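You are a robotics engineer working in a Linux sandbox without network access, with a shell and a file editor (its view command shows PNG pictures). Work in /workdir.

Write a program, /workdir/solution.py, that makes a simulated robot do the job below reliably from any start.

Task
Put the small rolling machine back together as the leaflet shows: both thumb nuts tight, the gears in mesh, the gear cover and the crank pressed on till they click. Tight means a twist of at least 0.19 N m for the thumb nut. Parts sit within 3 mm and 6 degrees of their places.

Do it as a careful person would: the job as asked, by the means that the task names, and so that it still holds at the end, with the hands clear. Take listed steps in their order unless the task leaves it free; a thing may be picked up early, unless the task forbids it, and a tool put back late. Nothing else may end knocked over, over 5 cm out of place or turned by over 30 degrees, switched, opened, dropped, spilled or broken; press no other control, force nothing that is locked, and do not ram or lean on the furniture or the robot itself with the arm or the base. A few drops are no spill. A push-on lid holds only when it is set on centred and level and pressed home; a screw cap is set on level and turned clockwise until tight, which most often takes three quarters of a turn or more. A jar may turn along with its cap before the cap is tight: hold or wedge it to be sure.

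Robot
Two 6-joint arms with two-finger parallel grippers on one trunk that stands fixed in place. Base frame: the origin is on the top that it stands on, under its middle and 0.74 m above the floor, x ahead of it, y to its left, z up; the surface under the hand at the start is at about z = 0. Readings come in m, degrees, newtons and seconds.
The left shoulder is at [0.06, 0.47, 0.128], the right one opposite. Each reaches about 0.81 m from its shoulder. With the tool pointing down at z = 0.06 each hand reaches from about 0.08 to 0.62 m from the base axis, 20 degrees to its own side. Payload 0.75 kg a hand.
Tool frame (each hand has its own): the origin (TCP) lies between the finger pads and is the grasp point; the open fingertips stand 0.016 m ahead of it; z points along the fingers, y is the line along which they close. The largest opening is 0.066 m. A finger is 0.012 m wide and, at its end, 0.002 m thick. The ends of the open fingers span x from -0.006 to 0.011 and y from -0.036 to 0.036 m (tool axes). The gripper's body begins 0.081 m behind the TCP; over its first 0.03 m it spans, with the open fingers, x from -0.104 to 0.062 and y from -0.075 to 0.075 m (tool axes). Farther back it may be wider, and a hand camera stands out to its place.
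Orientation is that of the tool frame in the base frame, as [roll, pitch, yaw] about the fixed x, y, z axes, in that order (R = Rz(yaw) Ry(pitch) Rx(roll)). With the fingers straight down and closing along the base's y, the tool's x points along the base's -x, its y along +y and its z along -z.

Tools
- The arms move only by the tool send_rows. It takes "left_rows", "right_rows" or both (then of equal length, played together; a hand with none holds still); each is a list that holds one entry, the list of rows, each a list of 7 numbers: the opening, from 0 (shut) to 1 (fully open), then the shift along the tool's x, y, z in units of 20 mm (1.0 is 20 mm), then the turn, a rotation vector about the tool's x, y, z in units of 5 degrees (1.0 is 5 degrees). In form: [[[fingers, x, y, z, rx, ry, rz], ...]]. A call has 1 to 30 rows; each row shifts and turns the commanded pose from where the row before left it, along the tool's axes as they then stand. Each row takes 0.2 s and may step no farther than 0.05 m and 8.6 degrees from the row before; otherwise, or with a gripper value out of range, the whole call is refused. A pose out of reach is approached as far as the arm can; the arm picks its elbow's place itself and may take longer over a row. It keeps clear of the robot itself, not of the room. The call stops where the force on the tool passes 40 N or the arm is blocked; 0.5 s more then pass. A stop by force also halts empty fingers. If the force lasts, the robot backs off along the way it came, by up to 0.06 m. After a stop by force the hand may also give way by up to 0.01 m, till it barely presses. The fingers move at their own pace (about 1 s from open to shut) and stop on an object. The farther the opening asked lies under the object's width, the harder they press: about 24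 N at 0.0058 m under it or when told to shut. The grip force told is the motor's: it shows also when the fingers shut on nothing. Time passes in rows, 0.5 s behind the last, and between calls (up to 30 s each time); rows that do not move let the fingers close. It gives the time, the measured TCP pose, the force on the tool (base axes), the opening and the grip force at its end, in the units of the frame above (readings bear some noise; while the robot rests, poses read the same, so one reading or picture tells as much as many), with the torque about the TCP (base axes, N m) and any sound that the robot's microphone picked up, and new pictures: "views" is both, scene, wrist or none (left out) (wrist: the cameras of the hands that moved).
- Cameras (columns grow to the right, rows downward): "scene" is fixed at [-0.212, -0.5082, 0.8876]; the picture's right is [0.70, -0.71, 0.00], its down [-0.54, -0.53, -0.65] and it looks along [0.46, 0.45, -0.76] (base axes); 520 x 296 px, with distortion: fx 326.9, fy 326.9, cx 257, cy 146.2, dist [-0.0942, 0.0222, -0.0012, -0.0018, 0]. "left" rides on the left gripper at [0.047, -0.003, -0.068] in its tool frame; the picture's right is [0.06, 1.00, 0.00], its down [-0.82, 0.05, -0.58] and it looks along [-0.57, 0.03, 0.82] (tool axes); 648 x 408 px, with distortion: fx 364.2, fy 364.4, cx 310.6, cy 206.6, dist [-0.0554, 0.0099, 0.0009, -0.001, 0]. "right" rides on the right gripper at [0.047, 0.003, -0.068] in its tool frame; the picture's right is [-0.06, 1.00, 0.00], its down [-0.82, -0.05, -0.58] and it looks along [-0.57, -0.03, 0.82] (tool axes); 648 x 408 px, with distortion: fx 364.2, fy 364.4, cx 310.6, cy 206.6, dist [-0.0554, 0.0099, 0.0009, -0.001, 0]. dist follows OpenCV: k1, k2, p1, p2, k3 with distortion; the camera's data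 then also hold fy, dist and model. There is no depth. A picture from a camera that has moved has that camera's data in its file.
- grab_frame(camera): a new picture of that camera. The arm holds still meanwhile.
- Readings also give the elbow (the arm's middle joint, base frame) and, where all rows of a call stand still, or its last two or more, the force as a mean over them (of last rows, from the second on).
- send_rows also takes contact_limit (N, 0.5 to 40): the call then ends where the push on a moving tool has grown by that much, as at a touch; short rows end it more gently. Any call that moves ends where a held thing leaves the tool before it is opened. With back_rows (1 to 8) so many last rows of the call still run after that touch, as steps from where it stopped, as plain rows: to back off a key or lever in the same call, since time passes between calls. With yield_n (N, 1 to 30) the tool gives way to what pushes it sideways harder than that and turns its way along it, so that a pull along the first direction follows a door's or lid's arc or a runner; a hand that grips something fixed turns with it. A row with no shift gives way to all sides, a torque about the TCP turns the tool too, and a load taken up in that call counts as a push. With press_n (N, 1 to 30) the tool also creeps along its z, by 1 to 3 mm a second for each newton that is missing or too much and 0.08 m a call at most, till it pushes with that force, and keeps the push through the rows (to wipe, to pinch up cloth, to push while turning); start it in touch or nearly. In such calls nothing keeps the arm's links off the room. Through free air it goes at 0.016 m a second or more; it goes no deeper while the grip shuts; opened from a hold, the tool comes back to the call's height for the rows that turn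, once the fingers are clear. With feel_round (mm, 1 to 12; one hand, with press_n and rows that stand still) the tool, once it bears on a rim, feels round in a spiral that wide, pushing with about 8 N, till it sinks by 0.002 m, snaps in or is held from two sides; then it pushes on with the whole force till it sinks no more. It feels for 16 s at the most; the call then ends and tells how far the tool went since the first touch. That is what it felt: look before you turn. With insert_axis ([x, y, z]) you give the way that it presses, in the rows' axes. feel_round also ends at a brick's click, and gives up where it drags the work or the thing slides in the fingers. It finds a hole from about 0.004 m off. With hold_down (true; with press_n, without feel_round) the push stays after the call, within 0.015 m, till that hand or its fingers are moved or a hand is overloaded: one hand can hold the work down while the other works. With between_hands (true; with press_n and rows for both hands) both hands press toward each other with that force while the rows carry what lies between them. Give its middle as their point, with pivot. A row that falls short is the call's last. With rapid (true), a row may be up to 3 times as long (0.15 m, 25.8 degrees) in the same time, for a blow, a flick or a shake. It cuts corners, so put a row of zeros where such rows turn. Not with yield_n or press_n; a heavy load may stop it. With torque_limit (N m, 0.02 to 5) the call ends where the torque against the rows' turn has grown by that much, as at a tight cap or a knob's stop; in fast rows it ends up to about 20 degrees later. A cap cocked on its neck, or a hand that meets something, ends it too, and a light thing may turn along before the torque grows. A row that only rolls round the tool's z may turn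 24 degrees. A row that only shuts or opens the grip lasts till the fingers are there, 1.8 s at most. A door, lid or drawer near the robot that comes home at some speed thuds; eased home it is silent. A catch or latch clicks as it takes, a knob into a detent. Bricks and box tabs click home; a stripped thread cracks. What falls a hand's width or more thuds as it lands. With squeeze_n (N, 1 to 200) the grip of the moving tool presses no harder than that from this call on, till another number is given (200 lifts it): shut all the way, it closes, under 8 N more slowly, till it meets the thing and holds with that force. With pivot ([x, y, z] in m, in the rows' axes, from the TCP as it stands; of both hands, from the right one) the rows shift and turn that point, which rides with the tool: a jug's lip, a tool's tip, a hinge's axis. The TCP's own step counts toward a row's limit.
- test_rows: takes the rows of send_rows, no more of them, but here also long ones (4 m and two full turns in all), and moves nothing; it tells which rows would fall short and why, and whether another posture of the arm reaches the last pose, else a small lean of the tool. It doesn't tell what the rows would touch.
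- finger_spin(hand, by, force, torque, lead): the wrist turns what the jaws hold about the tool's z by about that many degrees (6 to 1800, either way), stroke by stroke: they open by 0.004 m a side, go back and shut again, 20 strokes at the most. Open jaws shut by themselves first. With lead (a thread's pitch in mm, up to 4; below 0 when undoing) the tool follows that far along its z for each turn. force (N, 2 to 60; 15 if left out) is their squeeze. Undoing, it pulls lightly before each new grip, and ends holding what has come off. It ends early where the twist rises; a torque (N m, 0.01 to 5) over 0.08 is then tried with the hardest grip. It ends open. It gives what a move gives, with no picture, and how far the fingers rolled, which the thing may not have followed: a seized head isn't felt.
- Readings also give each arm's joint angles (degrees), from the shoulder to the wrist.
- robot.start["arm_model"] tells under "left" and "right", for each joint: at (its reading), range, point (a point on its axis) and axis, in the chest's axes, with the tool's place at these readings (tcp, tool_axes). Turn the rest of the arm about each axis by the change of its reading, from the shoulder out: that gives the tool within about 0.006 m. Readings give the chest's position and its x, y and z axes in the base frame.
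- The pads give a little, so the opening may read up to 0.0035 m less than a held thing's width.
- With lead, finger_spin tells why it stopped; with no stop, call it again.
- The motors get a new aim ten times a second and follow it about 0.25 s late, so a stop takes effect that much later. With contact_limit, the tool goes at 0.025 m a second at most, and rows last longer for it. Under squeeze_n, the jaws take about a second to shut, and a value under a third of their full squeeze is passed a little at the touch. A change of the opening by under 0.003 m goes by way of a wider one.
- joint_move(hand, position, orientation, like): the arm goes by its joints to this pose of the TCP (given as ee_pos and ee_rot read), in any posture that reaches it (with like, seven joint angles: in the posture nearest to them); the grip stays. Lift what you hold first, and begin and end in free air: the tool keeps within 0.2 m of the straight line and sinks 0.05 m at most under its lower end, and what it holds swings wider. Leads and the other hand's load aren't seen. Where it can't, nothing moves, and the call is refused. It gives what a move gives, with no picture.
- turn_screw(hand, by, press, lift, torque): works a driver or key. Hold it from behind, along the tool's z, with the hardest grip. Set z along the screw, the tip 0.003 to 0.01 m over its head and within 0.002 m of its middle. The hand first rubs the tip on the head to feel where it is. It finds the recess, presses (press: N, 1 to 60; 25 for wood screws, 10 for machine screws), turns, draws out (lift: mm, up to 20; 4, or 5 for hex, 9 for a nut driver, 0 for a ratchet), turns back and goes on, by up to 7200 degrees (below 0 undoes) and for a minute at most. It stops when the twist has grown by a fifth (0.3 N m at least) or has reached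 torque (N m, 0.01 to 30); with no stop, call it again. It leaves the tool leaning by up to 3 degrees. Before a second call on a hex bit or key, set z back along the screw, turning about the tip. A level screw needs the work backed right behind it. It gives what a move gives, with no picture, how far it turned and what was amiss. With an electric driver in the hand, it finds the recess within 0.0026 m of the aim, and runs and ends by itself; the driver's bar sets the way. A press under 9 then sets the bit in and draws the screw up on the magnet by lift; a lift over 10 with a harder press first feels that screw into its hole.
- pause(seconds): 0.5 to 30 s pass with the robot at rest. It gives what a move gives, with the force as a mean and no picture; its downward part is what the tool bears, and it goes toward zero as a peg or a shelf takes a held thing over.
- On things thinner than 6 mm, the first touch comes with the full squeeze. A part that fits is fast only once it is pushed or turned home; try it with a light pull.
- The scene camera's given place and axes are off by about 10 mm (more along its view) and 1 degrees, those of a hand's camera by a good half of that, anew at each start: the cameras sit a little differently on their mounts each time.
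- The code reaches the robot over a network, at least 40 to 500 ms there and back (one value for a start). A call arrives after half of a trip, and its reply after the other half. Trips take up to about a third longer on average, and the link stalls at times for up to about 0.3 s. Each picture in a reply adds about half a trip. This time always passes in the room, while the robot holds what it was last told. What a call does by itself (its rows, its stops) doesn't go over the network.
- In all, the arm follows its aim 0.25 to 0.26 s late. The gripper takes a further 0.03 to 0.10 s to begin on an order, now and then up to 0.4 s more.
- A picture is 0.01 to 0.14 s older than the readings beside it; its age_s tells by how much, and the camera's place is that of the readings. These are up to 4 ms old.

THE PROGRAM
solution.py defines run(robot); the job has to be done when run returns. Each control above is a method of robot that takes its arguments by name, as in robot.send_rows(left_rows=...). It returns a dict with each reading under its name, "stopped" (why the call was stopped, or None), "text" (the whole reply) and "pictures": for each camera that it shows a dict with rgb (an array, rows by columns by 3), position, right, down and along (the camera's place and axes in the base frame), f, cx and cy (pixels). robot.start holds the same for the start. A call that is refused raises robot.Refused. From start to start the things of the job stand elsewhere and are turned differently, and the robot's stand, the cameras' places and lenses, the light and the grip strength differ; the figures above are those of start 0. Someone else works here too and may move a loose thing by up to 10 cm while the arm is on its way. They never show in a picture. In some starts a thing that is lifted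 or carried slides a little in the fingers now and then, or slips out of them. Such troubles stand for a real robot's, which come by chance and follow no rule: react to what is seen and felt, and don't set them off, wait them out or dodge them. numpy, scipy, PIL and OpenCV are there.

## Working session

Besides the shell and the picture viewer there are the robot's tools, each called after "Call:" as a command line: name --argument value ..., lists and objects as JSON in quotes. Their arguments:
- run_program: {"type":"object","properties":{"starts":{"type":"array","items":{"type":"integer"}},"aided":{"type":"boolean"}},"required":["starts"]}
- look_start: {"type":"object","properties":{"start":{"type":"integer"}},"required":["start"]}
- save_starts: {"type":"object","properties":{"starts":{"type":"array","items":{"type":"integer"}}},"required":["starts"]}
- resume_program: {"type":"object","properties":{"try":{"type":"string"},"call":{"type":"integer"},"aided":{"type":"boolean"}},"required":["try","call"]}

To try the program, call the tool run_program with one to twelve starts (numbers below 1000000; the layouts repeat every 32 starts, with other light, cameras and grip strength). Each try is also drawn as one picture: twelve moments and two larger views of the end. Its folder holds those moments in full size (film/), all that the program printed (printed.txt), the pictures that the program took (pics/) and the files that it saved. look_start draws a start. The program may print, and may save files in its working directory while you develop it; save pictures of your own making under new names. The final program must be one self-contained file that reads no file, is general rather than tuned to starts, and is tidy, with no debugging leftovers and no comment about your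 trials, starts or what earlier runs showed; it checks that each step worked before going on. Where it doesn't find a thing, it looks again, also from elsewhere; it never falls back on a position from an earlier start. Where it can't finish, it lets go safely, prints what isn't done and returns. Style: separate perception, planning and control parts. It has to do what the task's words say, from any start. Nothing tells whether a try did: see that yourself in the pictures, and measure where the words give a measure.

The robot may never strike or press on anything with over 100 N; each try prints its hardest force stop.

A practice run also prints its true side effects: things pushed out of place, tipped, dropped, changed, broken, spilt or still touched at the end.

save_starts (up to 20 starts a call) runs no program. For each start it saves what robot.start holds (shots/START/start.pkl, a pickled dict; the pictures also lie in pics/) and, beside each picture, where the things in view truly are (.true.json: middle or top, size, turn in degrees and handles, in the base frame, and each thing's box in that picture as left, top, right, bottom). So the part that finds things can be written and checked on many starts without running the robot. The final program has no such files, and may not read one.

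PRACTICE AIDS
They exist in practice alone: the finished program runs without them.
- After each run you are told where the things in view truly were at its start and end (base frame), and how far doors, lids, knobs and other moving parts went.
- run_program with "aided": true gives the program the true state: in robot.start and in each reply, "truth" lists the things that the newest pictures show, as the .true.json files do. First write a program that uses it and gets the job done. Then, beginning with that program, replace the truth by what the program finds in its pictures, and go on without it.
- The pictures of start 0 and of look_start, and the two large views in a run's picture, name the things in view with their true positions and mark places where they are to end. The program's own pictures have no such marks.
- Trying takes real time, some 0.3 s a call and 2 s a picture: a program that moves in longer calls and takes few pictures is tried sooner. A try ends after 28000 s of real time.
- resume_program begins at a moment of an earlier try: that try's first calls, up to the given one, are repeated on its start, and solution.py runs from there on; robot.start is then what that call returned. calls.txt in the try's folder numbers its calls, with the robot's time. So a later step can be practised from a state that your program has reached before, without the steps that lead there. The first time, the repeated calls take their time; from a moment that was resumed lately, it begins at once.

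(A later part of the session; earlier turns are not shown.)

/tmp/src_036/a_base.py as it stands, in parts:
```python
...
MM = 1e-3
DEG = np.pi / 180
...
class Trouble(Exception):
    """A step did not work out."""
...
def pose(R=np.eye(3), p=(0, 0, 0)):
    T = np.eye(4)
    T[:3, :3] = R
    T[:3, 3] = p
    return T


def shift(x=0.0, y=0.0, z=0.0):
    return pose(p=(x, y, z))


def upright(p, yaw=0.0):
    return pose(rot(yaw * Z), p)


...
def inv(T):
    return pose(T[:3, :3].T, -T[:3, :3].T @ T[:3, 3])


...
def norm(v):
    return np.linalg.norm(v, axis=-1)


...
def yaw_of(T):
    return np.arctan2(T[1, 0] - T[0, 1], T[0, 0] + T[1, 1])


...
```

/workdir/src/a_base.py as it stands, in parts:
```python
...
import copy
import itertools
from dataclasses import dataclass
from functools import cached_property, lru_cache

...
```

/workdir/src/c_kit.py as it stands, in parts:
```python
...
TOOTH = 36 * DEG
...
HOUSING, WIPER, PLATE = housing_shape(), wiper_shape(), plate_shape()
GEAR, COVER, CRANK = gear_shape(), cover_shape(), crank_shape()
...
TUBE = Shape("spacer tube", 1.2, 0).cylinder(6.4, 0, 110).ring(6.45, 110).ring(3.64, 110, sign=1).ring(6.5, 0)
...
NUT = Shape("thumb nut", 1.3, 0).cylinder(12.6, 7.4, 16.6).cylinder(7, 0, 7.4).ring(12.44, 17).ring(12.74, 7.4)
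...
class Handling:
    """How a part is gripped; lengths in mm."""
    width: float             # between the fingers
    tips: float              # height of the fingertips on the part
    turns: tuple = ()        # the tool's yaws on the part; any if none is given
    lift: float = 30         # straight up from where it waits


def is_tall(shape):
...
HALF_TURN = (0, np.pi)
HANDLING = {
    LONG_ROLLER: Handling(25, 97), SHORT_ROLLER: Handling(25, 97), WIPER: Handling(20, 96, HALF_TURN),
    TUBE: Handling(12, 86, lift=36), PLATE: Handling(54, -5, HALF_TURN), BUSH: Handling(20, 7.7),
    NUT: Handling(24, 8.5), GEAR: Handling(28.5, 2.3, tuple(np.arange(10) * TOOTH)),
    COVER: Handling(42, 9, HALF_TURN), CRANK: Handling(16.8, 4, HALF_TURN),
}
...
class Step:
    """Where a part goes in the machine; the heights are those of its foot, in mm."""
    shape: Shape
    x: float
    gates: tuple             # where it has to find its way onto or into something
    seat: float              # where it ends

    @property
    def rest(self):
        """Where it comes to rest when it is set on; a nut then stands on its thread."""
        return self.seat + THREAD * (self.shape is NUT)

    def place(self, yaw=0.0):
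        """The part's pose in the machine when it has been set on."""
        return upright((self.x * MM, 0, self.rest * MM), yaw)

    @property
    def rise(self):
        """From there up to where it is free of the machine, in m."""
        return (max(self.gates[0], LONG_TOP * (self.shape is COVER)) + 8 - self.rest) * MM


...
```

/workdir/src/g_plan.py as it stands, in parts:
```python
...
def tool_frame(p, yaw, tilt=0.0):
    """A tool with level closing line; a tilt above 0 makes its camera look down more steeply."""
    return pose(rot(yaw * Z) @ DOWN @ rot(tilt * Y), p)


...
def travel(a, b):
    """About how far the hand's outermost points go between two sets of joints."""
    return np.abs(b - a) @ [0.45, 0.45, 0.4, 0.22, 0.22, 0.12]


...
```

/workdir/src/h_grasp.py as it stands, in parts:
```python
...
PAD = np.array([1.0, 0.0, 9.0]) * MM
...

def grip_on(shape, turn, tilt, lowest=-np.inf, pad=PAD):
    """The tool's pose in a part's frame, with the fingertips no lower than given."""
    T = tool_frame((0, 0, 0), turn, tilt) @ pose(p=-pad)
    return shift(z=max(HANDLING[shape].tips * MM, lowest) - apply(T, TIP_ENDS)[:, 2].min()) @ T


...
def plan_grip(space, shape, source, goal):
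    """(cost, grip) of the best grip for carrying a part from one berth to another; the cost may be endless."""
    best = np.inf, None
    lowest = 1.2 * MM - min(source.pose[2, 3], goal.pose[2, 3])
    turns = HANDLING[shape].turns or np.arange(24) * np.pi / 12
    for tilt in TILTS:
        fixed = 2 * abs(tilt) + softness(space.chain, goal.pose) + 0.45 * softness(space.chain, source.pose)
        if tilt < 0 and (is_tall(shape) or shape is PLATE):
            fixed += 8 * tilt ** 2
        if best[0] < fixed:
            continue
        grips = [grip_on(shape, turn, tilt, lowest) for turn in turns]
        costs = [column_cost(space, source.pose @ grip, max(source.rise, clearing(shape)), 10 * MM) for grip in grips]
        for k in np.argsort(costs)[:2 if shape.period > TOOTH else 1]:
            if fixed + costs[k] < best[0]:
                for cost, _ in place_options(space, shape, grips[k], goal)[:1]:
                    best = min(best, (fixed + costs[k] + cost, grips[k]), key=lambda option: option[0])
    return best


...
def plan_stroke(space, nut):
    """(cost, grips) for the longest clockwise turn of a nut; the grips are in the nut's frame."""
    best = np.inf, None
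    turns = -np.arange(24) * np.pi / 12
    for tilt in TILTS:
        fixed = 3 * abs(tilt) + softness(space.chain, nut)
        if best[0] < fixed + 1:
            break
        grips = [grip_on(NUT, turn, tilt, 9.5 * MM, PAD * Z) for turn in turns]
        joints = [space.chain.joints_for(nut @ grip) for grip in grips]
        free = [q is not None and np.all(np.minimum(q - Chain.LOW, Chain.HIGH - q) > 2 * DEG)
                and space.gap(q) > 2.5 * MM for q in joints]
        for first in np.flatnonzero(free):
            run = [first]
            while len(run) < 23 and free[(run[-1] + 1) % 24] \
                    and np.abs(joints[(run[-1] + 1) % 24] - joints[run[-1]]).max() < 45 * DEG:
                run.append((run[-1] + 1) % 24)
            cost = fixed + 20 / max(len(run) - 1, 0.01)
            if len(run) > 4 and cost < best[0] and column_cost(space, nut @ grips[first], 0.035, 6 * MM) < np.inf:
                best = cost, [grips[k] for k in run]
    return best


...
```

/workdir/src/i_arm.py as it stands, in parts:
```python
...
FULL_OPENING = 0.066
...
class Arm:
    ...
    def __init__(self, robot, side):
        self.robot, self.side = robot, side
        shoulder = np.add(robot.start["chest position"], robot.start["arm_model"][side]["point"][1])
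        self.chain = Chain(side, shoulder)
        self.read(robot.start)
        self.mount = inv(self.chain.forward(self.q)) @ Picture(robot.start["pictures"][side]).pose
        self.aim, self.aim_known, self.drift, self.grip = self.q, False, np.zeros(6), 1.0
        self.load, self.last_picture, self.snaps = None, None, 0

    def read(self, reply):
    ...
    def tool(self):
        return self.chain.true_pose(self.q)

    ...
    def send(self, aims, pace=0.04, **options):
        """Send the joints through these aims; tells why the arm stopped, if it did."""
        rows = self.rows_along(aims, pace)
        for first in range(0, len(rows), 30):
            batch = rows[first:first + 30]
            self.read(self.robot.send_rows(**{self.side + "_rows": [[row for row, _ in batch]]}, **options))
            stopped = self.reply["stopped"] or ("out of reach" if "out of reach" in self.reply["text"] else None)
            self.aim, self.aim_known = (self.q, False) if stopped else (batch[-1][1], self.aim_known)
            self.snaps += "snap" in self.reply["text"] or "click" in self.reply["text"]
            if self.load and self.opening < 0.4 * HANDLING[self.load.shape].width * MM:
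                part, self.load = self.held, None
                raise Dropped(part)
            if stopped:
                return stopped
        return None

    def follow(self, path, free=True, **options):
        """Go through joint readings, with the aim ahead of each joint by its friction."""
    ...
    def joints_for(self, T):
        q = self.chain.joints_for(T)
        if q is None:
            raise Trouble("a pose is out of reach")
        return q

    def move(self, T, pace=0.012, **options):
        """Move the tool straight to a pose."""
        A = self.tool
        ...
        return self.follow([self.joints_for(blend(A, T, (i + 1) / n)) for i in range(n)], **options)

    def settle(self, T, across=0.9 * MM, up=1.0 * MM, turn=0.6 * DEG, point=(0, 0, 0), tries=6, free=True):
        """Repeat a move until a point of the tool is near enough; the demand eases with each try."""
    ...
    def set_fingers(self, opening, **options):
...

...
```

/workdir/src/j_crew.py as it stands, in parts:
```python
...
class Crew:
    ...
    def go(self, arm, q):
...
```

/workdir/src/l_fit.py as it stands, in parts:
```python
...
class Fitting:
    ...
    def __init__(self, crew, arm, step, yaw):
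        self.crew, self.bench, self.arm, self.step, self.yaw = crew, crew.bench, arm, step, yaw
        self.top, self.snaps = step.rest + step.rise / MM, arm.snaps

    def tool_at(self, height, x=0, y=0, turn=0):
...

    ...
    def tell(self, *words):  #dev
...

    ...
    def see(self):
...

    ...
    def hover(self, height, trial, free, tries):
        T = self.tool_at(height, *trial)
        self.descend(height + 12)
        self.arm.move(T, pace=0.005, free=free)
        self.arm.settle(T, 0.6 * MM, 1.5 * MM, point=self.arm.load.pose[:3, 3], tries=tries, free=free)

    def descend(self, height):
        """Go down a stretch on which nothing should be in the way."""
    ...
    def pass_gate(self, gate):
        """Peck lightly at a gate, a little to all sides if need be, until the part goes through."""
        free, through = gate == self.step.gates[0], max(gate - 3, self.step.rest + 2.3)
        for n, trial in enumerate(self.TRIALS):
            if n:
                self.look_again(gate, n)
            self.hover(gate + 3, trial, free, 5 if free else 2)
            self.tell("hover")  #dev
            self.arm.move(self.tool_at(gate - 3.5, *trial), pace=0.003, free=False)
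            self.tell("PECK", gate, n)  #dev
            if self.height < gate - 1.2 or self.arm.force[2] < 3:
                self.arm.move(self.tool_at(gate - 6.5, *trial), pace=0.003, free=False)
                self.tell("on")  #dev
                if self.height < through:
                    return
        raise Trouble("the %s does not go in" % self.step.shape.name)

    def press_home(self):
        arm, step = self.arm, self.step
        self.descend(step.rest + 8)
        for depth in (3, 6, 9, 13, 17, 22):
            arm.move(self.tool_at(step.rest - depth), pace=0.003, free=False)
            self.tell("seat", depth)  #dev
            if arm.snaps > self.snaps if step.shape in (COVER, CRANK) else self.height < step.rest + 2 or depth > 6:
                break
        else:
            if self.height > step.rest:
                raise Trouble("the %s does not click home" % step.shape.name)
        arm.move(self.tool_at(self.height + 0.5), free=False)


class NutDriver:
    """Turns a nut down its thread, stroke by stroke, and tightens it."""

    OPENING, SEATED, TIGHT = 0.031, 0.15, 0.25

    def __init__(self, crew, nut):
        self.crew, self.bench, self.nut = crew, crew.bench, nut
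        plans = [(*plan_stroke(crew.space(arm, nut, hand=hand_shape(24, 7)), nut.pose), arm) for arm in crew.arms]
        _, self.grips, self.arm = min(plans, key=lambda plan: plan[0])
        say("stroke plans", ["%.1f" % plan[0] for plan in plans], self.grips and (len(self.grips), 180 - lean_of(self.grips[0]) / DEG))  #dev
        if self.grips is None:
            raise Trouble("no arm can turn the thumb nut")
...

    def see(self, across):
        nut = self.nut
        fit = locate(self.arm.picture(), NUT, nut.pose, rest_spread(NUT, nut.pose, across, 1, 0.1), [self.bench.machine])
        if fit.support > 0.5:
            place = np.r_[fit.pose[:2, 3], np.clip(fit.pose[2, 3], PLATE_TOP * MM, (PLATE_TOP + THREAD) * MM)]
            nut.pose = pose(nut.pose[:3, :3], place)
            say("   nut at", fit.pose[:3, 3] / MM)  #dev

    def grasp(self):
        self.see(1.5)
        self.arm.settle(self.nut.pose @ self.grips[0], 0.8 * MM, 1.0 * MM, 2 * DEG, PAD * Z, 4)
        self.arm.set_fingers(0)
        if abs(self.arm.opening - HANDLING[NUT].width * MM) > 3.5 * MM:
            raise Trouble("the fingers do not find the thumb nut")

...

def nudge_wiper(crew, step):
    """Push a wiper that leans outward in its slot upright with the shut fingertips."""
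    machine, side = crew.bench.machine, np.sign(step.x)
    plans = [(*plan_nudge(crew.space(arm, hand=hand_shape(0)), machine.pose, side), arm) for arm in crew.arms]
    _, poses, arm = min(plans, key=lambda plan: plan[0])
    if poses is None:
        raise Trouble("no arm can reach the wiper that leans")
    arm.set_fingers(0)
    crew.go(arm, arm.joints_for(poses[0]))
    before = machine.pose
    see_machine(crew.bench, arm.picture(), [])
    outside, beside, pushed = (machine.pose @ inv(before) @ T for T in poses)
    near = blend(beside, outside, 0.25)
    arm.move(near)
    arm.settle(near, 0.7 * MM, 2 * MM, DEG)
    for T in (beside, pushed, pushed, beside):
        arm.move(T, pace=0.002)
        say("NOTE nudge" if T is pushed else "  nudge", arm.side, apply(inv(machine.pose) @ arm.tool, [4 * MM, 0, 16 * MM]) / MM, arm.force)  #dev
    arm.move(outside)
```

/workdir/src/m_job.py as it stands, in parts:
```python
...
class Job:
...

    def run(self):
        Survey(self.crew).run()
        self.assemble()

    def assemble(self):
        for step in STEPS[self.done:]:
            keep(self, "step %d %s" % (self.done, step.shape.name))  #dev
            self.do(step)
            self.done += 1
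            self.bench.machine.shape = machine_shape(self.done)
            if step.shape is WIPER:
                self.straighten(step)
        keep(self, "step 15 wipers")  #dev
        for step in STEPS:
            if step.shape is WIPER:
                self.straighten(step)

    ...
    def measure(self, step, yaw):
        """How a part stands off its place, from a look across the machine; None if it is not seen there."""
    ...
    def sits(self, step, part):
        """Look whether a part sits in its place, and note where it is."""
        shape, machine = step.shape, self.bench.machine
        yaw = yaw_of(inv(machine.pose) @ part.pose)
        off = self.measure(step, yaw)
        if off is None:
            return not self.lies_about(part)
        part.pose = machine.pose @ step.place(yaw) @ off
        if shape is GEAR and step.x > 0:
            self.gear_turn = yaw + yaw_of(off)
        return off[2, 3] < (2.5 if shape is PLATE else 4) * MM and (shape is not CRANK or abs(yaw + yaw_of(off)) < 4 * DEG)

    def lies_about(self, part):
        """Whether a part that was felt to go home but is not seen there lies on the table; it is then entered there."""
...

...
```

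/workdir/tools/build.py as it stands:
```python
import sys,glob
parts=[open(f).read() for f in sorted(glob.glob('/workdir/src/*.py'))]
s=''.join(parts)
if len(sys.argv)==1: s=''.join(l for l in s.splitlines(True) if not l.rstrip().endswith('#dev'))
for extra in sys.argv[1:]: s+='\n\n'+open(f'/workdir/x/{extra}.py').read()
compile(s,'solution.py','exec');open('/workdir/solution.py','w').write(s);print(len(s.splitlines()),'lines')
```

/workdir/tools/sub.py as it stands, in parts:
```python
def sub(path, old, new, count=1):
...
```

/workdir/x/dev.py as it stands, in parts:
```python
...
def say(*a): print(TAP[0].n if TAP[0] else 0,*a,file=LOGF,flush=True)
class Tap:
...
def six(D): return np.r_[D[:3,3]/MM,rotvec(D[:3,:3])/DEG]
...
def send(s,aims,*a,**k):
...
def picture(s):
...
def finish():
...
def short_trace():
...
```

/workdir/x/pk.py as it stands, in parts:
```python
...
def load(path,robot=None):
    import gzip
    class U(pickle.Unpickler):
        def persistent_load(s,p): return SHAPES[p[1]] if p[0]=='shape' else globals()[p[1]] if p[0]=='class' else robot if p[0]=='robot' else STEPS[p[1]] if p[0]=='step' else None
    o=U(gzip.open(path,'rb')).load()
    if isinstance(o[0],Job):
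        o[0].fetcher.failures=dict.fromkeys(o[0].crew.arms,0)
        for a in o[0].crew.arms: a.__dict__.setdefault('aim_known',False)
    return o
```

Call:
resume_program --try "041_start36" --call 684 --aided true

```text
start 36: the program ran to its end; ended at 2164 s after 784 calls; force stops 0; side effects: none; picture: runs/042_start36/film.png
truly, at the start (base frame, m): end housing middle [0.235, 0.121, 0.078], turned 15.0 degrees; long roller middle [0.411, 0.357, 0.093], turned -97.0 degrees; short roller middle [0.403, 0.297, 0.085], turned -97.0 degrees; side plate middle [0.367, -0.053, 0.015], turned -90.0 degrees; blue wiper middle [0.341, 0.366, 0.066], turned -97.0 degrees; spacer tube middle [0.395, 0.238, 0.075], turned -97.0 degrees; nylon bush middle [0.218, 0.328, 0.007], turned -42.0 degrees; brass gear middle [0.297, -0.235, 0.005], turned -161.0 degrees; blue wiper middle [0.334, 0.306, 0.066], turned -97.0 degrees; spacer tube middle [0.326, 0.247, 0.075], turned -97.0 degrees; nylon bush middle [0.264, 0.03, 0.007], turned -103.0 degrees; brass gear middle [0.236, -0.02, 0.005], turned -22.0 degrees; thumb nut middle [0.123, -0.302, 0.009], turned -95.0 degrees; thumb nut middle [0.417, -0.278, 0.009], turned 151.0 degrees; gear cover middle [0.272, -0.104, 0.013], turned 145.0 degrees; crank middle [0.395, 0.078, 0.018], turned 45.0 degrees
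truly, at the end (base frame, m): end housing middle [0.234, 0.129, 0.078], turned 15.0 degrees; long roller middle [0.247, 0.133, 0.099], turned -64.0 degrees; short roller middle [0.221, 0.126, 0.091], turned -64.0 degrees; side plate middle [0.234, 0.13, 0.139], turned 15.0 degrees; blue wiper middle [0.265, 0.138, 0.074], turned -165.0 degrees; spacer tube middle [0.286, 0.143, 0.081], turned -47.0 degrees; spacer tube middle [0.182, 0.115, 0.081], turned -56.0 degrees; thumb nut middle [0.286, 0.143, 0.15], turned 164.0 degrees; thumb nut middle [0.182, 0.115, 0.15], turned 159.0 degrees; gear cover middle [0.234, 0.13, 0.155], turned -163.0 degrees; crank middle [0.278, 0.144, 0.187], turned 19.0 degrees; clear barrel middle [0.29, -0.51, 0.056], turned -90.0 degrees; knurled head middle [0.28, -0.43, 0.011], turned -90.0 degrees; teal end cap middle [0.27, -0.365, 0.008], turned 90.0 degrees; white piston middle [0.19, -0.39, 0.008], turned -90.0 degrees; seal ring middle [0.19, -0.455, 0.004], turned -90.0 degrees
```

```bash
cd /workdir; grep " X " runs/042_start36/log.txt | awk '$1<900' | cut -d' ' -f3- | cut -c1-130 | head -92
```

```text
base 3 [ 0.03 -0.01  0.03] q5 [ 69.35   3.85  96.47   1.78  81.02 147.56]
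grip 0.0238 23.3 [-0.02 -0.03  0.03] (164.0, 14.0)
step 1.5 turned 1.0 [ 0.04 -0.02  0.14] [-1.1  0.7  3.3] 0.0241 
step 3.0 turned 2.4 [0.09 0.12 0.14] [-1.2 -0.7  4.7] 0.0241 (163.0, 14.0)
step 4.5 turned 4.2 [0.07 0.05 0.18] [0.1 1.2 4.6] 0.0241 
step 6.0 turned 5.0 [0.01 0.16 0.13] [-2.   0.7  4.3] 0.0241 (163.0, 14.0)
step 7.5 turned 6.8 [0.   0.02 0.11] [-0.9 -0.1  3.1] 0.0241 
step 9.0 turned 8.5 [-0.08 -0.05  0.09] [0.3 0.5 0.8] 0.0238 (163.0, 14.0)
step 10.5 turned 10.2 [ 0.03 -0.03  0.13] [-0.4  0.2  1.4] 0.0238 
step 12.0 turned 11.5 [-0.01  0.01  0.06] [-0.3  0.8  1.9] 0.0238 (163.0, 13.0)
step 13.5 turned 13.3 [0.04 0.03 0.12] [-0.8 -0.1  1.6] 0.0238 
step 15.0 turned 14.7 [-0.01 -0.04  0.07] [-0.7  1.   1. ] 0.0234 (163.0, 13.0)
step 16.5 turned 16.1 [0.02 0.04 0.05] [0.2 0.2 1.3] 0.0234 
step 18.0 turned 17.3 [0.03 0.08 0.01] [-0.9  0.8  3.1] 0.0234 (163.0, 13.0)
step 19.5 turned 19.1 [0.01 0.03 0.05] [-0.3  0.   1.7] 0.0231 
step 21.0 turned 20.5 [-0.03 -0.05  0.09] [-0.1  0.1  2. ] 0.0231 (163.0, 13.0)
step 22.5 turned 22.0 [ 0.06 -0.01  0.15] [-0.5  0.4  1.9] 0.0231 
step 24.0 turned 23.6 [0.07 0.03 0.16] [-0.6  0.8  1.9] 0.0231 (162.0, 13.0)
step 25.5 turned 24.6 [-0.07  0.05  0.19] [-2.   0.4  2.5] 0.0231 
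step 27.0 turned 26.1 [0.04 0.02 0.2 ] [-1.3  0.3  2.2] 0.0231 (161.0, 13.0)
open [ 0.06 -0.02  0.05] (161.0, 13.0)
base 0 [-0.08 -0.04  0.04] q5 [ 69.82   4.35  95.88   1.81  81.25 147.53]
grip 0.0238 22.6 [0.12 0.08 0.03] (161.0, 13.0)
step 1.5 turned 0.7 [0.06 0.14 0.17] [ 0.4 -1.5  5.4] 0.0238 
step 3.0 turned 2.4 [0.1  0.05 0.18] [ 0.8 -1.4  4.3] 0.0238 (160.0, 13.0)
step 4.5 turned 3.7 [0.02 0.09 0.18] [-0.4 -1.2  4.7] 0.0241 
step 6.0 turned 5.6 [0.04 0.   0.16] [-0.2 -1.5  3.2] 0.0241 (160.0, 13.0)
step 7.5 turned 6.9 [0.05 0.07 0.13] [-0.1 -1.9  3.6] 0.0241 
step 9.0 turned 8.6 [-0.01 -0.06  0.12] [-0.3 -0.4  1.9] 0.0241 (160.0, 13.0)
step 10.5 turned 10.2 [0.01 0.07 0.11] [ 0.3 -0.6  1.9] 0.0241 
step 12.0 turned 11.7 [ 0.02 -0.09  0.12] [-0.2 -1.7  2.1] 0.0238 (160.0, 13.0)
step 13.5 turned 13.0 [ 0.   -0.03  0.09] [-0.4 -1.9  1.9] 0.0238 
step 15.0 turned 15.0 [ 0.04 -0.02  0.09] [ 0.7 -1.7  2.1] 0.0238 (159.0, 13.0)
step 16.5 turned 16.4 [-0.01 -0.06  0.06] [-0.1 -0.7  0.7] 0.0238 
step 18.0 turned 17.6 [ 0.01 -0.09  0.06] [ 0.6 -1.3  0.3] 0.0234 (159.0, 13.0)
step 19.5 turned 19.4 [ 0.06 -0.04  0.08] [-0.7 -0.6  1.4] 0.0234 
step 21.0 turned 20.9 [ 0.03 -0.02 -0.04] [ 0.2 -1.   1.5] 0.0231 (160.0, 13.0)
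step 22.5 turned 21.8 [0.03 0.05 0.06] [-0.2 -1.9  2.2] 0.0231 
step 24.0 turned 23.6 [0.05 0.07 0.11] [ 0.  -1.8  2.6] 0.0231 (160.0, 13.0)
step 25.5 turned 25.2 [-0.01 -0.01  0.14] [ 0.7 -0.5 -0.5] 0.0227 
step 27.0 turned 26.6 [ 0.   -0.04  0.15] [ 1.  -1.2  2.4] 0.0231 (159.0, 13.0)
open [-0.01  0.    0.01] (159.0, 13.0)
base 3 [-0.01  0.    0.05] q5 [ 69.49   4.15  96.52   1.85  81.31 147.49]
grip 0.0238 23.2 [0.05 0.   0.01] (159.0, 13.0)
step 1.5 turned 0.8 [ 0.02 -0.05  0.17] [ 0.8 -1.1  0. ] 0.0238 
step 3.0 turned 2.2 [0.02 0.01 0.16] [-0.1 -0.2  0.6] 0.0238 (158.0, 13.0)
step 4.5 turned 3.6 [0.04 0.04 0.19] [ 2.5 -0.5  0.1] 0.0238 
step 6.0 turned 5.2 [ 0.02 -0.12  0.18] [ 0.  -0.3  0.2] 0.0238 (158.0, 13.0)
step 7.5 turned 6.6 [-0.02 -0.04  0.19] [0.  1.5 0.8] 0.0241 
step 9.0 turned 8.4 [-0.04 -0.06  0.18] [-0.2  0.6 -0.6] 0.0241 (157.0, 13.0)
step 10.5 turned 9.9 [0.03 0.   0.17] [-0.6  0.6 -0.6] 0.0241 
step 12.0 turned 11.3 [ 0.05 -0.03  0.12] [ 0.9  0.2 -0.4] 0.0241 (157.0, 13.0)
step 13.5 turned 12.9 [0.08 0.06 0.14] [1.4 0.4 0.6] 0.0238 
step 15.0 turned 14.3 [-0.07 -0.02  0.15] [ 1.  -0.4  0.6] 0.0238 (157.0, 13.0)
step 16.5 turned 15.9 [-0.02 -0.03  0.08] [0.1 0.7 0.4] 0.0238 
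step 18.0 turned 17.4 [ 0.04 -0.08  0.13] [ 0.9 -1.  -0.6] 0.0238 (157.0, 13.0)
step 19.5 turned 19.1 [0.09 0.07 0.04] [ 1.2 -0.5 -0.1] 0.0234 
step 21.0 turned 20.7 [0.03 0.02 0.1 ] [-0.2  0.6  0.5] 0.0234 (157.0, 13.0)
step 22.5 turned 21.8 [0.03 0.08 0.07] [ 0.7 -1.   0.4] 0.0234 
step 24.0 turned 23.6 [0.04 0.01 0.01] [0.4 1.4 0.4] 0.0234 (157.0, 13.0)
step 25.5 turned 25.1 [ 0.04 -0.07  0.08] [ 0.3  0.2 -0.6] 0.0231 
step 27.0 turned 26.5 [ 0.06 -0.01  0.12] [ 1.  -0.9  0.4] 0.0231 (157.0, 13.0)
open [-0.03 -0.05  0.02] (157.0, 13.0)
back 1.5 turned -1.0 [-0.05 -0.03 -0.04] (157.0, 13.0)
back 3.0 turned -2.4 [ 0.06  0.1  -0.08] (157.0, 13.0)
back 4.5 turned -4.1 [-0.03 -0.01  0.04] (157.0, 13.0)
back 6.0 turned -5.7 [-0.04 -0.01 -0.02] (157.0, 13.0)
back 7.5 turned -7.2 [ 0.1   0.12 -0.12] (157.0, 13.0)
back 9.0 turned -8.7 [ 0.09  0.08 -0.14] (158.0, 13.0)
back 10.5 turned -10.1 [-0.03  0.12 -0.16] (158.0, 13.0)
back 12.0 turned -11.6 [ 0.09 -0.01 -0.15] (159.0, 13.0)
again 1.5 turned 0.9 [0.1  0.01 0.18] 
again 3.0 turned 2.2 [0.05 0.17 0.19] (158.0, 13.0)
again 4.5 turned 4.3 [-0.06 -0.07  0.2 ] 
again 6.0 turned 5.4 [0.06 0.18 0.21] (158.0, 13.0)
again 7.5 turned 7.2 [-0.08 -0.08  0.16] 
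again 9.0 turned 8.6 [0.02 0.15 0.14] (157.0, 13.0)
again 10.5 turned 10.2 [-0.05 -0.09  0.13] 
again 12.0 turned 11.8 [0.07 0.09 0.14] (157.0, 13.0)
again 13.5 turned 13.2 [-0.08 -0.08  0.13] 
again 15.0 turned 15.0 [ 0.05 -0.03  0.13] (157.0, 13.0)
again 16.5 turned 16.2 [-0.06 -0.04  0.08] 
again 18.0 turned 17.8 [0.05 0.07 0.04] (157.0, 13.0)
again 19.5 turned 19.3 [-0.04 -0.08  0.03] 
again 21.0 turned 20.9 [0.   0.01 0.07] (157.0, 13.0)
again 22.5 turned 22.2 [-0.05 -0.06  0.06] 
```

```bash
cd /workdir; grep " X \|heard" runs/042_start36/log.txt | awk '$1>=900' | cut -d' ' -f3- | sed 's/  */ /g' | awk '/snapped|try|heard|resnap|neutral/{if(p)print p; print; p=""; next} {p=$0}' | cut -c1-120 | head -110
```

```text
 # send_rows heard: snap
snapped gear cover [ 2.3 -0.3 -5.6] [-0.17 -0.28 0.1 ] 143.59268779721393
neutral [ 0.5 -1.5 -2. ] [-0.08 -0.03 -0.03] h 143.6
try (0, 0, 1.0) 0
pop 4 [ 0.8 0.3 -8.3] [-0.37 -0.14 -0.04] h 143.5
 # send_rows heard: pop
pop 5 [-0.1 0.5 -2.5] [-0.15 0. 0.02] h 144.8
neutral [ 0. -2.3 0.2] [-0.04 0.02 0. ] h 145.0
snap 4 [-0.2 -0.6 1.9] [ 0.02 0.05 -0.01] h 144.6
 # send_rows heard: snap
snap 5 [-0.6 -3.5 5.1] [0.29 0.18 0.08] h 143.5
resnap True
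neutral [-0.1 -0.1 -0.8] [ 0.01 0.07 -0.02] h 143.6
try (0, 1.0, 0) 0
pop 8 [ 1.3 -8.2 1.1] [-0.26 -0.04 0.15] h 143.9
neutral [ 1.1 -1.6 -0.2] [ 0.11 -0.02 0.13] h 143.9
try (1.0, 0, 0) 0
pop 8 [-3.1 0.9 1.1] [ 0.34 -0.01 0.34] h 143.7
neutral [ 0. -1.9 -0.7] [ 0.14 0.07 -0.08] h 143.7
try (0, 0, 1.0) 1
pop 3 [ 1.6 1.6 -2.2] [-0.07 0.06 -0.47] h 143.5
 # send_rows heard: pop
pop 4 [-1. 2.4 -0.7] [-0.04 -0.04 -0.05] h 143.4
neutral [ 0.2 -1.8 1.1] [-0.01 0.03 -0.02] h 143.5
snap 1 [ 0.7 -0.3 1. ] [0.01 0.03 0.04] h 143.4
 # send_rows heard: snap
snap 2 [ 0.7 -5.1 6.1] [0.18 0.24 0.14] h 143.4
resnap True
neutral [ 0.3 -0.3 -1.9] [-0.06 0. 0. ] h 143.7
try (0, 1.0, 0) 1
pop 5 [ 2.1 -0.7 -4. ] [-0.33 -0.26 -0.06] h 143.5
neutral [ 0.2 -1.4 -1.9] [0.04 0.01 0.01] h 143.5
 # send_rows heard: snap
snapped crank [-1.2 1.6 -1.7] [-0.08 -0.08 0.02] 168.8693898994861
neutral [-0.3 0.6 0.3] [0.13 0.12 0.04] h 168.9
try (0, 0, 1.0) 0
pop 7 [-0.4 0.5 -9.6] [-0.11 -0.07 -0.03] h 169.8
 # send_rows heard: pop
pop 8 [-0.7 -0.4 -1.5] [-0.03 0.01 -0.01] h 171.9
neutral [-0.1 -1.5 -0.2] [0.02 0.01 0. ] h 172.0
snap 6 [ 1.1 -1.7 2.6] [0.03 0.08 0.04] h 169.6
 # send_rows heard: snap
snap 7 [ 1.2 -0.7 5.5] [0.2 0.1 0.01] h 168.6
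resnap True
neutral [ 0. -0.2 1.4] [0.16 0.1 0.03] h 168.6
try (0, 1.0, 0) 0
pop 8 [ 2.3 -6.9 2.4] [-0.02 0.02 0.03] h 168.8
neutral [ 0.4 -0.2 0.9] [0.16 0.11 0.03] h 168.8
try (1.0, 0, 0) 0
pop 8 [-3.1 1.7 -3.4] [ 0. -0.02 0.01] h 168.9
neutral [-0.4 0.3 -1.7] [0.05 0.01 0.03] h 168.9
try (0, 0, 1.0) 1
pop 6 [-0.3 -1.5 1.2] [ 0.18 0.04 -0.03] h 168.8
neutral [-0.1 -0.8 1.4] [ 0.18 0.02 -0.01] h 168.8
try (0, 1.0, 0) 1
pop 5 [-1.5 1.7 -3.8] [-0.13 -0.18 0.05] h 169.1
neutral [-0.2 0.3 -2. ] [-0.02 -0.01 -0.04] h 169.1
 # send_rows heard: pop
 # send_rows heard: snap
snapped crank [-0.7 0.5 -3.3] [-0.06 0.03 0.01] 168.68555327161417
neutral [-0.2 -0.2 -2.8] [-0.02 0. -0.01] h 168.7
try (0, 0, 1.0) 0
pop 4 [ 0.8 0. -6.9] [-0.23 -0.11 -0.01] h 169.5
 # send_rows heard: pop
pop 5 [-1.3 1.3 -1.9] [-0.04 0.03 -0.01] h 171.7
neutral [-1.1 0.6 -1.6] [ 0. 0. -0.01] h 171.9
snap 6 [ 0.7 -0.3 0.6] [ 0.06 0.07 -0.02] h 170.3
 # send_rows heard: snap
snap 7 [ 0.4 -0.5 2. ] [ 0.14 0.06 -0.02] h 169.4
resnap True
neutral [-0.4 0. -3.1] [-0.03 -0.01 0.01] h 168.7
try (0, 1.0, 0) 0
pop 8 [ 3.3 -6.1 0.6] [-0.09 0.02 0.01] h 169.0
neutral [-0.7 -1. -1.8] [ 0.01 0.02 -0.02] h 169.0
try (1.0, 0, 0) 0
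pop 8 [-4.7 1.4 -3.3] [-0.04 0.03 0.03] h 169.1
neutral [-0.4 -0.5 -1.3] [ 0.01 -0.01 0.01] h 169.1
try (0, 0, 1.0) 1
pop 6 [-0.4 -0.8 -2.3] [ 0.04 0.03 -0.07] h 169.0
neutral [ 1.6 -1.7 -2.8] [0.06 0.04 0. ] h 168.9
try (0, 1.0, 0) 1
pop 5 [-0.8 1.1 -4.3] [-0.2 -0.26 0.03] h 169.5
neutral [ 0.7 -1.2 -3.4] [-0.09 -0.03 0.01] h 169.5
 # send_rows heard: pop
 # send_rows heard: snap
snapped crank [-0.9 1.2 -2.8] [-0.14 0.03 -0.01] 168.1303673346354
neutral [ 0.5 -0.7 -2. ] [-0.1 -0.01 0.01] h 168.1
try (0, 0, 1.0) 0
pop 4 [ 0.1 0.3 -4.7] [-0.25 -0.08 0. ] h 168.5
 # send_rows heard: pop
pop 5 [-0.7 0.9 -1.6] [-0.07 0.03 -0.02] h 169.7
neutral [ 1.5 -1.4 -0.7] [0. 0.05 0.02] h 169.9
snap 4 [ 0.9 -2.3 1.6] [0.08 0.04 0. ] h 169.2
 # send_rows heard: snap
snap 5 [ 2.1 -0.7 2. ] [0.08 0.05 0.04] h 168.9
resnap True
neutral [ 1.5 -1.1 -1.6] [-0.07 -0.02 0. ] h 168.0
try (0, 1.0, 0) 0
pop 8 [ 2.9 -5.9 0.9] [-0.14 -0.05 0.03] h 168.3
neutral [ 0.3 -2.5 -1.1] [0.09 0.02 0. ] h 168.4
try (1.0, 0, 0) 0
pop 8 [-2.8 0.9 -3.8] [-0.08 -0.01 0.02] h 168.3
neutral [ 1. -1.4 -0.8] [ 0.07 0.05 -0.01] h 168.3
try (0, 0, 1.0) 1
pop 6 [-0.5 0.5 -2.2] [-0.1 -0.04 -0.02] h 168.3
neutral [-0.3 -1.1 -2.9] [-0.07 0.01 -0.03] h 168.4
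try (0, 1.0, 0) 1
pop 5 [-0.2 -0.4 -4.1] [-0.25 -0.17 0.05] h 168.8
neutral [ 0. -1. -3.1] [-0.18 -0.06 0.01] h 168.9
 # send_rows heard: pop
```

```bash
cd /workdir
cat > x/e15.py <<'E'
def nutyaw(arm,nut):
    arm.picture();T=TAP[0].truth
    n=min((t for t in T if t['name']=='thumb nut'),key=lambda t:norm(np.subtract(t['centre'],nut.middle)));h=[t for t in T if t['name']=='end housing']
    if h: H[0]=h[0]['yaw']
    return n['yaw']-H[0],H[0]
H=[14]
def run(robot):
    job,n,truth=load('/workdir/runs/041_start36/state_684.gz',Tap(robot));TAP[0].n=n
    for a in job.crew.arms: a.read(robot.start)
    s=NutDriver(job.crew,job.bench.parts[-1]);arm=s.arm;g=s.grips[8]@shift(-3*MM)
    def at(a): return arm.joints_for(s.nut.pose@upright((0,0,0),a*DEG)@g)
    def grasp(a=0):
        arm.set_fingers(s.OPENING);arm.follow([at(a)]);s.see(1.5)
        arm.settle(s.nut.pose@upright((0,0,0),a*DEG)@g,.8*MM,1*MM,2*DEG,PAD*Z,4);arm.set_fingers(0)
    def stroke(total,step,a=0,**o):
        a0=arm.aim;q0=at(a);t0=arm.tool
        r=arm.send([a0+at(a+x)-q0 for x in np.arange(1,abs(total)/step+.1)*step*np.sign(total)],**o)
        return 'turned %.1f'%(yaw_of(arm.tool@inv(t0))/DEG),arm.torque[2],r and r[:20]
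    try:
        arm.set_fingers(s.OPENING);arm.follow([arm.joints_for(s.nut.pose@x) for x in s.grips[:9]])
        say('X start',nutyaw(arm,s.nut))
        for k in range(3):
            grasp(-40);r=stroke(48,8,-40);arm.set_fingers(s.OPENING);y=nutyaw(arm,s.nut);say('X undo',r,y)
            if y[0]>165 or y[0]<0: break
        grasp(20);t0=arm.tool
        for k in range(26):
            r=stroke(-3,1,20-3*k);arm.send([arm.aim]*3);say('X ramp %.1f'%(yaw_of(arm.tool@inv(t0))/DEG),r[1],arm.torque[2],nutyaw(arm,s.nut))
            if k==13: grasp(20-3*14)
        for step in (2.5,2.5,2.5,8,8,8,8,2.5,2.5,1,1):
            grasp(20);r=stroke(-48 if step>1 else -28,step,20);arm.set_fingers(s.OPENING);say('X stroke',step,r,nutyaw(arm,s.nut))
        for lim in (.15,.19,.22,.25,.28):
            grasp(20);r=stroke(-50,2.5,20,torque_limit=lim);arm.set_fingers(s.OPENING);say('X limit',lim,r,nutyaw(arm,s.nut))
        for tq in (.19,.25,.35):
            grasp(20);t0=arm.tool;arm.read(arm.robot.finger_spin(hand=arm.side,by=60,force=60,torque=tq,lead=1));arm.aim=arm.q;arm.grip=arm.opening/FULL_OPENING
            say('X spin',tq,six(inv(t0)@arm.tool),nutyaw(arm,s.nut))
        say('RESULT done')
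    except Exception: say('RESULT failed at',job.done,short_trace())
    finish()
E
python tools/build.py pk dev e15
```

```text
2544 lines
```

Call:
resume_program --try "041_start36" --call 684 --aided true

```text
start 36: the program ran to its end; ended at 1535 s after 251 calls; force stops 0; side effects: none; picture: runs/043_start36/film.png
truly, at the start (base frame, m): end housing middle [0.235, 0.121, 0.078], turned 15.0 degrees; long roller middle [0.411, 0.357, 0.093], turned -97.0 degrees; short roller middle [0.403, 0.297, 0.085], turned -97.0 degrees; side plate middle [0.367, -0.053, 0.015], turned -90.0 degrees; blue wiper middle [0.341, 0.366, 0.066], turned -97.0 degrees; spacer tube middle [0.395, 0.238, 0.075], turned -97.0 degrees; nylon bush middle [0.218, 0.328, 0.007], turned -42.0 degrees; brass gear middle [0.297, -0.235, 0.005], turned -161.0 degrees; blue wiper middle [0.334, 0.306, 0.066], turned -97.0 degrees; spacer tube middle [0.326, 0.247, 0.075], turned -97.0 degrees; nylon bush middle [0.264, 0.03, 0.007], turned -103.0 degrees; brass gear middle [0.236, -0.02, 0.005], turned -22.0 degrees; thumb nut middle [0.123, -0.302, 0.009], turned -95.0 degrees; thumb nut middle [0.417, -0.278, 0.009], turned 151.0 degrees; gear cover middle [0.272, -0.104, 0.013], turned 145.0 degrees; crank middle [0.395, 0.078, 0.018], turned 45.0 degrees
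truly, at the end (base frame, m): end housing middle [0.231, 0.133, 0.078], turned 5.0 degrees; side plate middle [0.231, 0.134, 0.139], turned 5.0 degrees; brass gear middle [0.297, -0.235, 0.005], turned -161.0 degrees; brass gear middle [0.236, -0.02, 0.005], turned -22.0 degrees; thumb nut middle [0.285, 0.138, 0.15], turned 154.0 degrees; thumb nut middle [0.177, 0.128, 0.15], turned 138.0 degrees; gear cover middle [0.272, -0.104, 0.013], turned 145.0 degrees; crank middle [0.395, 0.078, 0.018], turned 45.0 degrees; clear barrel middle [0.29, -0.51, 0.056], turned -90.0 degrees; knurled head middle [0.28, -0.43, 0.011], turned -90.0 degrees; teal end cap middle [0.27, -0.365, 0.008], turned 90.0 degrees; white piston middle [0.19, -0.39, 0.008], turned -90.0 degrees; pine parts block middle [0.365, 0.304, 0.02], turned -98.0 degrees; seal ring middle [0.19, -0.455, 0.004], turned -90.0 degrees; pine rest middle [0.367, -0.053, 0.006], turned -90.0 degrees; brass die middle [0.19, -0.52, 0.006], turned -90.0 degrees
```

```bash
cd /workdir; grep " X \|finger_spin\|RESULT" runs/043_start36/log.txt | cut -d' ' -f3- | sed 's/np.float64//g' | cut -c1-330
```

```text
start (150.0, 14.0)
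undo ('turned 47.6', (-0.04), None) (-178.0, 14.0)
ramp -2.7 0.09 0.05 (-180.0, 13.0)
ramp -5.7 0.07 0.07 (-183.0, 13.0)
ramp -8.9 0.01 -0.01 (-186.0, 13.0)
ramp -11.3 0.11 0.08 (-188.0, 13.0)
ramp -14.3 0.06 0.07 (-189.0, 13.0)
ramp -17.7 0.05 -0.05 (-189.0, 13.0)
ramp -20.6 0.05 0.01 (-189.0, 13.0)
ramp -23.6 0.09 0.01 (-190.0, 13.0)
ramp -26.3 0.16 0.06 (-193.0, 13.0)
ramp -29.5 0.16 0.06 (165.0, 13.0)
ramp -32.5 0.16 0.1 (162.0, 13.0)
ramp -35.3 0.16 0.11 (159.0, 13.0)
ramp -38.2 0.18 0.1 (157.0, 13.0)
ramp -41.7 0.18 0.07 (154.0, 13.0)
ramp -45.0 0.24 0.15 (151.0, 13.0)
ramp -47.8 0.25 0.12 (149.0, 13.0)
ramp -50.3 0.28 0.13 (147.0, 13.0)
ramp -53.6 0.3 0.18 (145.0, 12.0)
ramp -56.5 0.35 0.17 (143.0, 12.0)
ramp -59.4 0.3 0.16 (143.0, 12.0)
ramp -62.6 0.24 0.15 (142.0, 12.0)
ramp -65.3 0.2 0.18 (142.0, 12.0)
ramp -68.7 0.23 0.16 (141.0, 12.0)
ramp -71.6 0.18 0.17 (141.0, 12.0)
ramp -74.5 0.16 0.13 (141.0, 12.0)
ramp -77.4 0.15 0.11 (141.0, 12.0)
stroke 2.5 ('turned -47.2', (0.1), None) (140.0, 12.0)
stroke 2.5 ('turned -46.6', (0.1), None) (139.0, 12.0)
stroke 2.5 ('turned -46.8', (0.09), None) (139.0, 11.0)
stroke 8 ('turned -47.2', (0.13), None) (139.0, 10.0)
stroke 8 ('turned -47.2', (0.16), None) (138.0, 10.0)
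stroke 8 ('turned -47.4', (0.13), None) (138.0, 10.0)
stroke 8 ('turned -46.6', (0.15), None) (138.0, 9.0)
stroke 2.5 ('turned -46.6', (0.18), None) (137.0, 8.0)
stroke 2.5 ('turned -47.0', (0.23), None) (137.0, 8.0)
stroke 1 ('turned -27.2', (0.14), None) (137.0, 7.0)
stroke 1 ('turned -27.6', (0.2), None) (136.0, 7.0)
limit 0.15 ('turned -31.7', (-0.1), 'stopped in row 14 (l') (136.0, 7.0)
limit 0.19 ('turned -1.0', (-0.05), 'stopped in row 3 (le') (136.0, 7.0)
limit 0.22 ('turned -32.3', (-0.11), 'stopped in row 14 (l') (135.0, 7.0)
limit 0.25 ('turned -49.2', (0.18), None) (134.0, 7.0)
limit 0.28 ('turned -35.7', (-0.06), 'stopped in row 16 (l') (134.0, 6.0)
  # finger_spin fingers rolled: 38.0 | strokes: 2 | stopped: the twist at the wrist rose to the torque asked for
spin 0.19 [ 0.52  1.54  0.1  -0.31 -0.02  2.61] (133.0, 5.0)
  # finger_spin fingers rolled: 12.0 | strokes: 2 | stopped: the twist at the wrist rose to the torque asked for
spin 0.25 [ 0.38  0.67 -0.26 -0.08  0.24 11.68] (133.0, 5.0)
  # finger_spin fingers rolled: 60.0 | strokes: 1
spin 0.35 [ 3.5   1.91 -0.23 -0.22  0.68 59.93] (133.0, 5.0)
done
```

```bash
cd /workdir; cat tools/sub.py
cat > /tmp/p.py <<'E'
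exec(open('/workdir/tools/sub.py').read())
sub('c_kit.py','''    lift: float = 30         # straight up from where it waits
''','''    lift: float = 30         # straight up from where it waits
    pads: tuple = (1,)       # places across the pads, along the tool's x
''')
sub('c_kit.py','''SHORT_ROLLER: Handling(25, 97), WIPER: Handling(20, 96, HALF_TURN),
    TUBE''','''SHORT_ROLLER: Handling(25, 97), WIPER: Handling(20, 96, HALF_TURN, pads=(4, 0)),
    TUBE''')
sub('h_grasp.py','''def grip_on(shape, turn, tilt, lowest=-np.inf, pad=PAD):
    """The tool's pose in a part's frame, with the fingertips no lower than given."""
    T = tool_frame((0, 0, 0), turn, tilt) @ pose(p=-pad)''','''def grip_on(shape, turn, tilt, lowest, pad):
    """The tool's pose in a part's frame, with the fingertips no lower than given."""
    T = tool_frame((0, 0, 0), turn, tilt) @ shift(-pad * MM, 0, -PAD[2])''')
sub('h_grasp.py','''        grips = [grip_on(shape, turn, tilt, lowest) for turn in turns]
''','''        grips = [grip_on(shape, turn, tilt, lowest, pad) for turn in turns for pad in HANDLING[shape].pads]
''')
sub('h_grasp.py','''[:2 if shape.period > TOOTH else 1]''','''[:4 if shape.period > TOOTH else 1]''')
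sub('h_grasp.py','''9.5 * MM, PAD * Z)''','''9.5 * MM, 0)''')
sub('i_arm.py','''self.load, self.last_picture, self.snaps = None, None, 0''','''self.load, self.last_picture, self.latched = None, None, False''')
sub('i_arm.py','''            self.snaps += "snap" in self.reply["text"] or "click" in self.reply["text"]
''','''            for sound in re.findall(r"\\b(?:snap|click|pop)\\b", self.reply["text"]):
                self.latched = sound != "pop"
''')
sub('a_base.py','''import itertools
''','''import itertools
import re
''')
sub('l_fit.py','''        self.top, self.snaps = step.rest + step.rise / MM, arm.snaps
''','''        self.top, arm.latched = step.rest + step.rise / MM, False
''')
sub('l_fit.py','''        T = self.tool_at(height, *trial)
        self.descend(height + 12)
        self.arm.move(T, pace=0.005, free=free)
        self.arm.settle(T, 0.6 * MM, 1.5 * MM, point=self.arm.load.pose[:3, 3], tries=tries, free=free)
''','''        """Hold the part at a height over its place; tells whether it got down there."""
        T = self.tool_at(height, *trial)
        self.descend(height + 12)
        self.arm.move(T, pace=0.005, free=False)
        if self.height > height + 3.5 and self.arm.force[2] > 8:
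            self.tell("NOTE blocked")  #dev
            self.arm.move(self.tool_at(self.height + 4), free=False)
            return False
        self.arm.settle(T, 0.6 * MM, 1.5 * MM, point=self.arm.load.pose[:3, 3], tries=tries, free=free)
        return True
''')
sub('l_fit.py','''            self.hover(gate + 3, trial, free, 5 if free else 2)
''','''            if not self.hover(gate + 3, trial, free, 6 if free else 2):
                continue
''')
sub('l_fit.py','''            if arm.snaps > self.snaps if step.shape in (COVER, CRANK) else self.height < step.rest + 2 or depth > 6:
                break
        else:
            if self.height > step.rest:
                raise Trouble("the %s does not click home" % step.shape.name)
        arm.move(self.tool_at(self.height + 0.5), free=False)
''','''            if arm.latched if step.clicks else self.height < step.rest + 2 or depth > 6:
                break
        else:
            raise Trouble("the %s does not click home" % step.shape.name)
        # A light pull undoes the click, so such a part is let go while it is still pressed.
        arm.move(shift(z=-2 * MM) @ arm.tool if step.clicks else self.tool_at(self.height + 0.5), free=False)
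''')
sub('c_kit.py','''    def place(self, yaw=0.0):''','''    @property
    def clicks(self):
        return self.shape in (COVER, CRANK)

    def place(self, yaw=0.0):''')
sub('m_job.py','''        yaw = yaw_of(inv(machine.pose) @ part.pose)
        off = self.measure(step, yaw)
        if off is None:
            return not self.lies_about(part)
''','''        yaw, fast = yaw_of(inv(machine.pose) @ part.pose), self.crew.active.latched or not step.clicks
        off = self.measure(step, yaw)
        if off is None:
            return not self.lies_about(part) and fast
''')
sub('m_job.py','''        return off[2, 3] < (2.5 if shape is PLATE else 4) * MM and (shape is not CRANK or abs(yaw + yaw_of(off)) < 4 * DEG)
''','''        if shape is CRANK and abs(yaw + yaw_of(off)) > 4 * DEG:
            return False
        return fast and off[2, 3] < (2.5 if shape is PLATE else 4) * MM
''')
s=open('/workdir/src/l_fit.py').read()
a=s.index('    def run(self):\n        arm = self.arm\n        arm.set_fingers(self.OPENING + 5');b=s.index('    def see(self, across):')
c=s.index('    def grasp(self):');d=s.index('def nudge_wiper')
s=s[:a]+'''    def run(self):
        arm = self.arm
        arm.set_fingers(self.OPENING + 5 * MM)
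        self.crew.go(arm, arm.joints_for(shift(z=0.03) @ self.nut.pose @ self.grips[0]))
        self.see(4)
        arm.move(self.nut.pose @ self.grips[0])
        turned, tight = 0, False
        while turned < 14 * 360 * DEG and not tight:
            seated, angle = self.stroke(self.grips, torque_limit=self.SEATED)
            tight = seated and self.tighten()
            turned += angle + 2 * np.pi * seated
        arm.move(shift(z=0.03) @ arm.tool)
        if not tight:
            raise Trouble("the thumb nut does not get tight")

'''+s[b:c]+'''    def stroke(self, grips, **limit):
        """Grip the nut, turn through these grips and go back open; gives whether the twist rose so far, and the angle."""
        arm = self.arm
        self.see(1.5)
        arm.settle(self.nut.pose @ grips[0], 0.8 * MM, 1.0 * MM, 2 * DEG, PAD * Z, 4)
        arm.set_fingers(0)
        if abs(arm.opening - HANDLING[NUT].width * MM) > 3.5 * MM:
            raise Trouble("the fingers do not find the thumb nut")
        joints, before = [arm.joints_for(self.nut.pose @ grip) for grip in grips], arm.tool
        stopped = arm.follow(joints[1:], free=False, **limit) or ""
        angle = -yaw_of(arm.tool @ inv(before)) % (2 * np.pi)
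        say("  stroke %.0f" % (angle / DEG), limit, stopped[:50], arm.torque, arm.force, arm.opening)  #dev
        arm.set_fingers(self.OPENING)
        here = np.argmin([travel(q, arm.q) for q in joints])
        arm.follow(joints[here:0:-1 if grips is self.grips else -3] + joints[:1])
        return "torque" in stopped, angle if angle < 350 * DEG else 0

    def tighten(self):
        """Turn slowly until the twist has twice been well over what is asked; tells whether it got there."""
        grips = [upright((0, 0, 0), -2.5 * DEG * k) @ self.grips[0] @ shift(-2.5 * MM) for k in range(20)]
        reached = 0
        for _ in range(6):
            reached += self.stroke(grips, torque_limit=self.TIGHT)[0]
            if reached == 2:
                # A stop twists back a little, so the last stroke runs on until the fingers slip.
                self.stroke(grips[:12])
                return True
        return False


'''+s[d:]
s=s.replace('0.031, 0.15, 0.25','0.031, 0.15, 0.22')
open('/workdir/src/l_fit.py','w').write(s)
E
python /tmp/p.py; sed -i "s/a.__dict__.setdefault('aim_known',False)/a.__dict__.setdefault('latched',False)/" x/pk.py; python tools/build.py pk dev e10; grep -n "snaps" src/*.py
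```

```text
def sub(path, old, new, count=1):
    path='/workdir/src/'+path if '/' not in path else path
    s=open(path).read()
    assert s.count(old)==count, (path, old, s.count(old))
    open(path,'w').write(s.replace(old,new))
2528 lines
```

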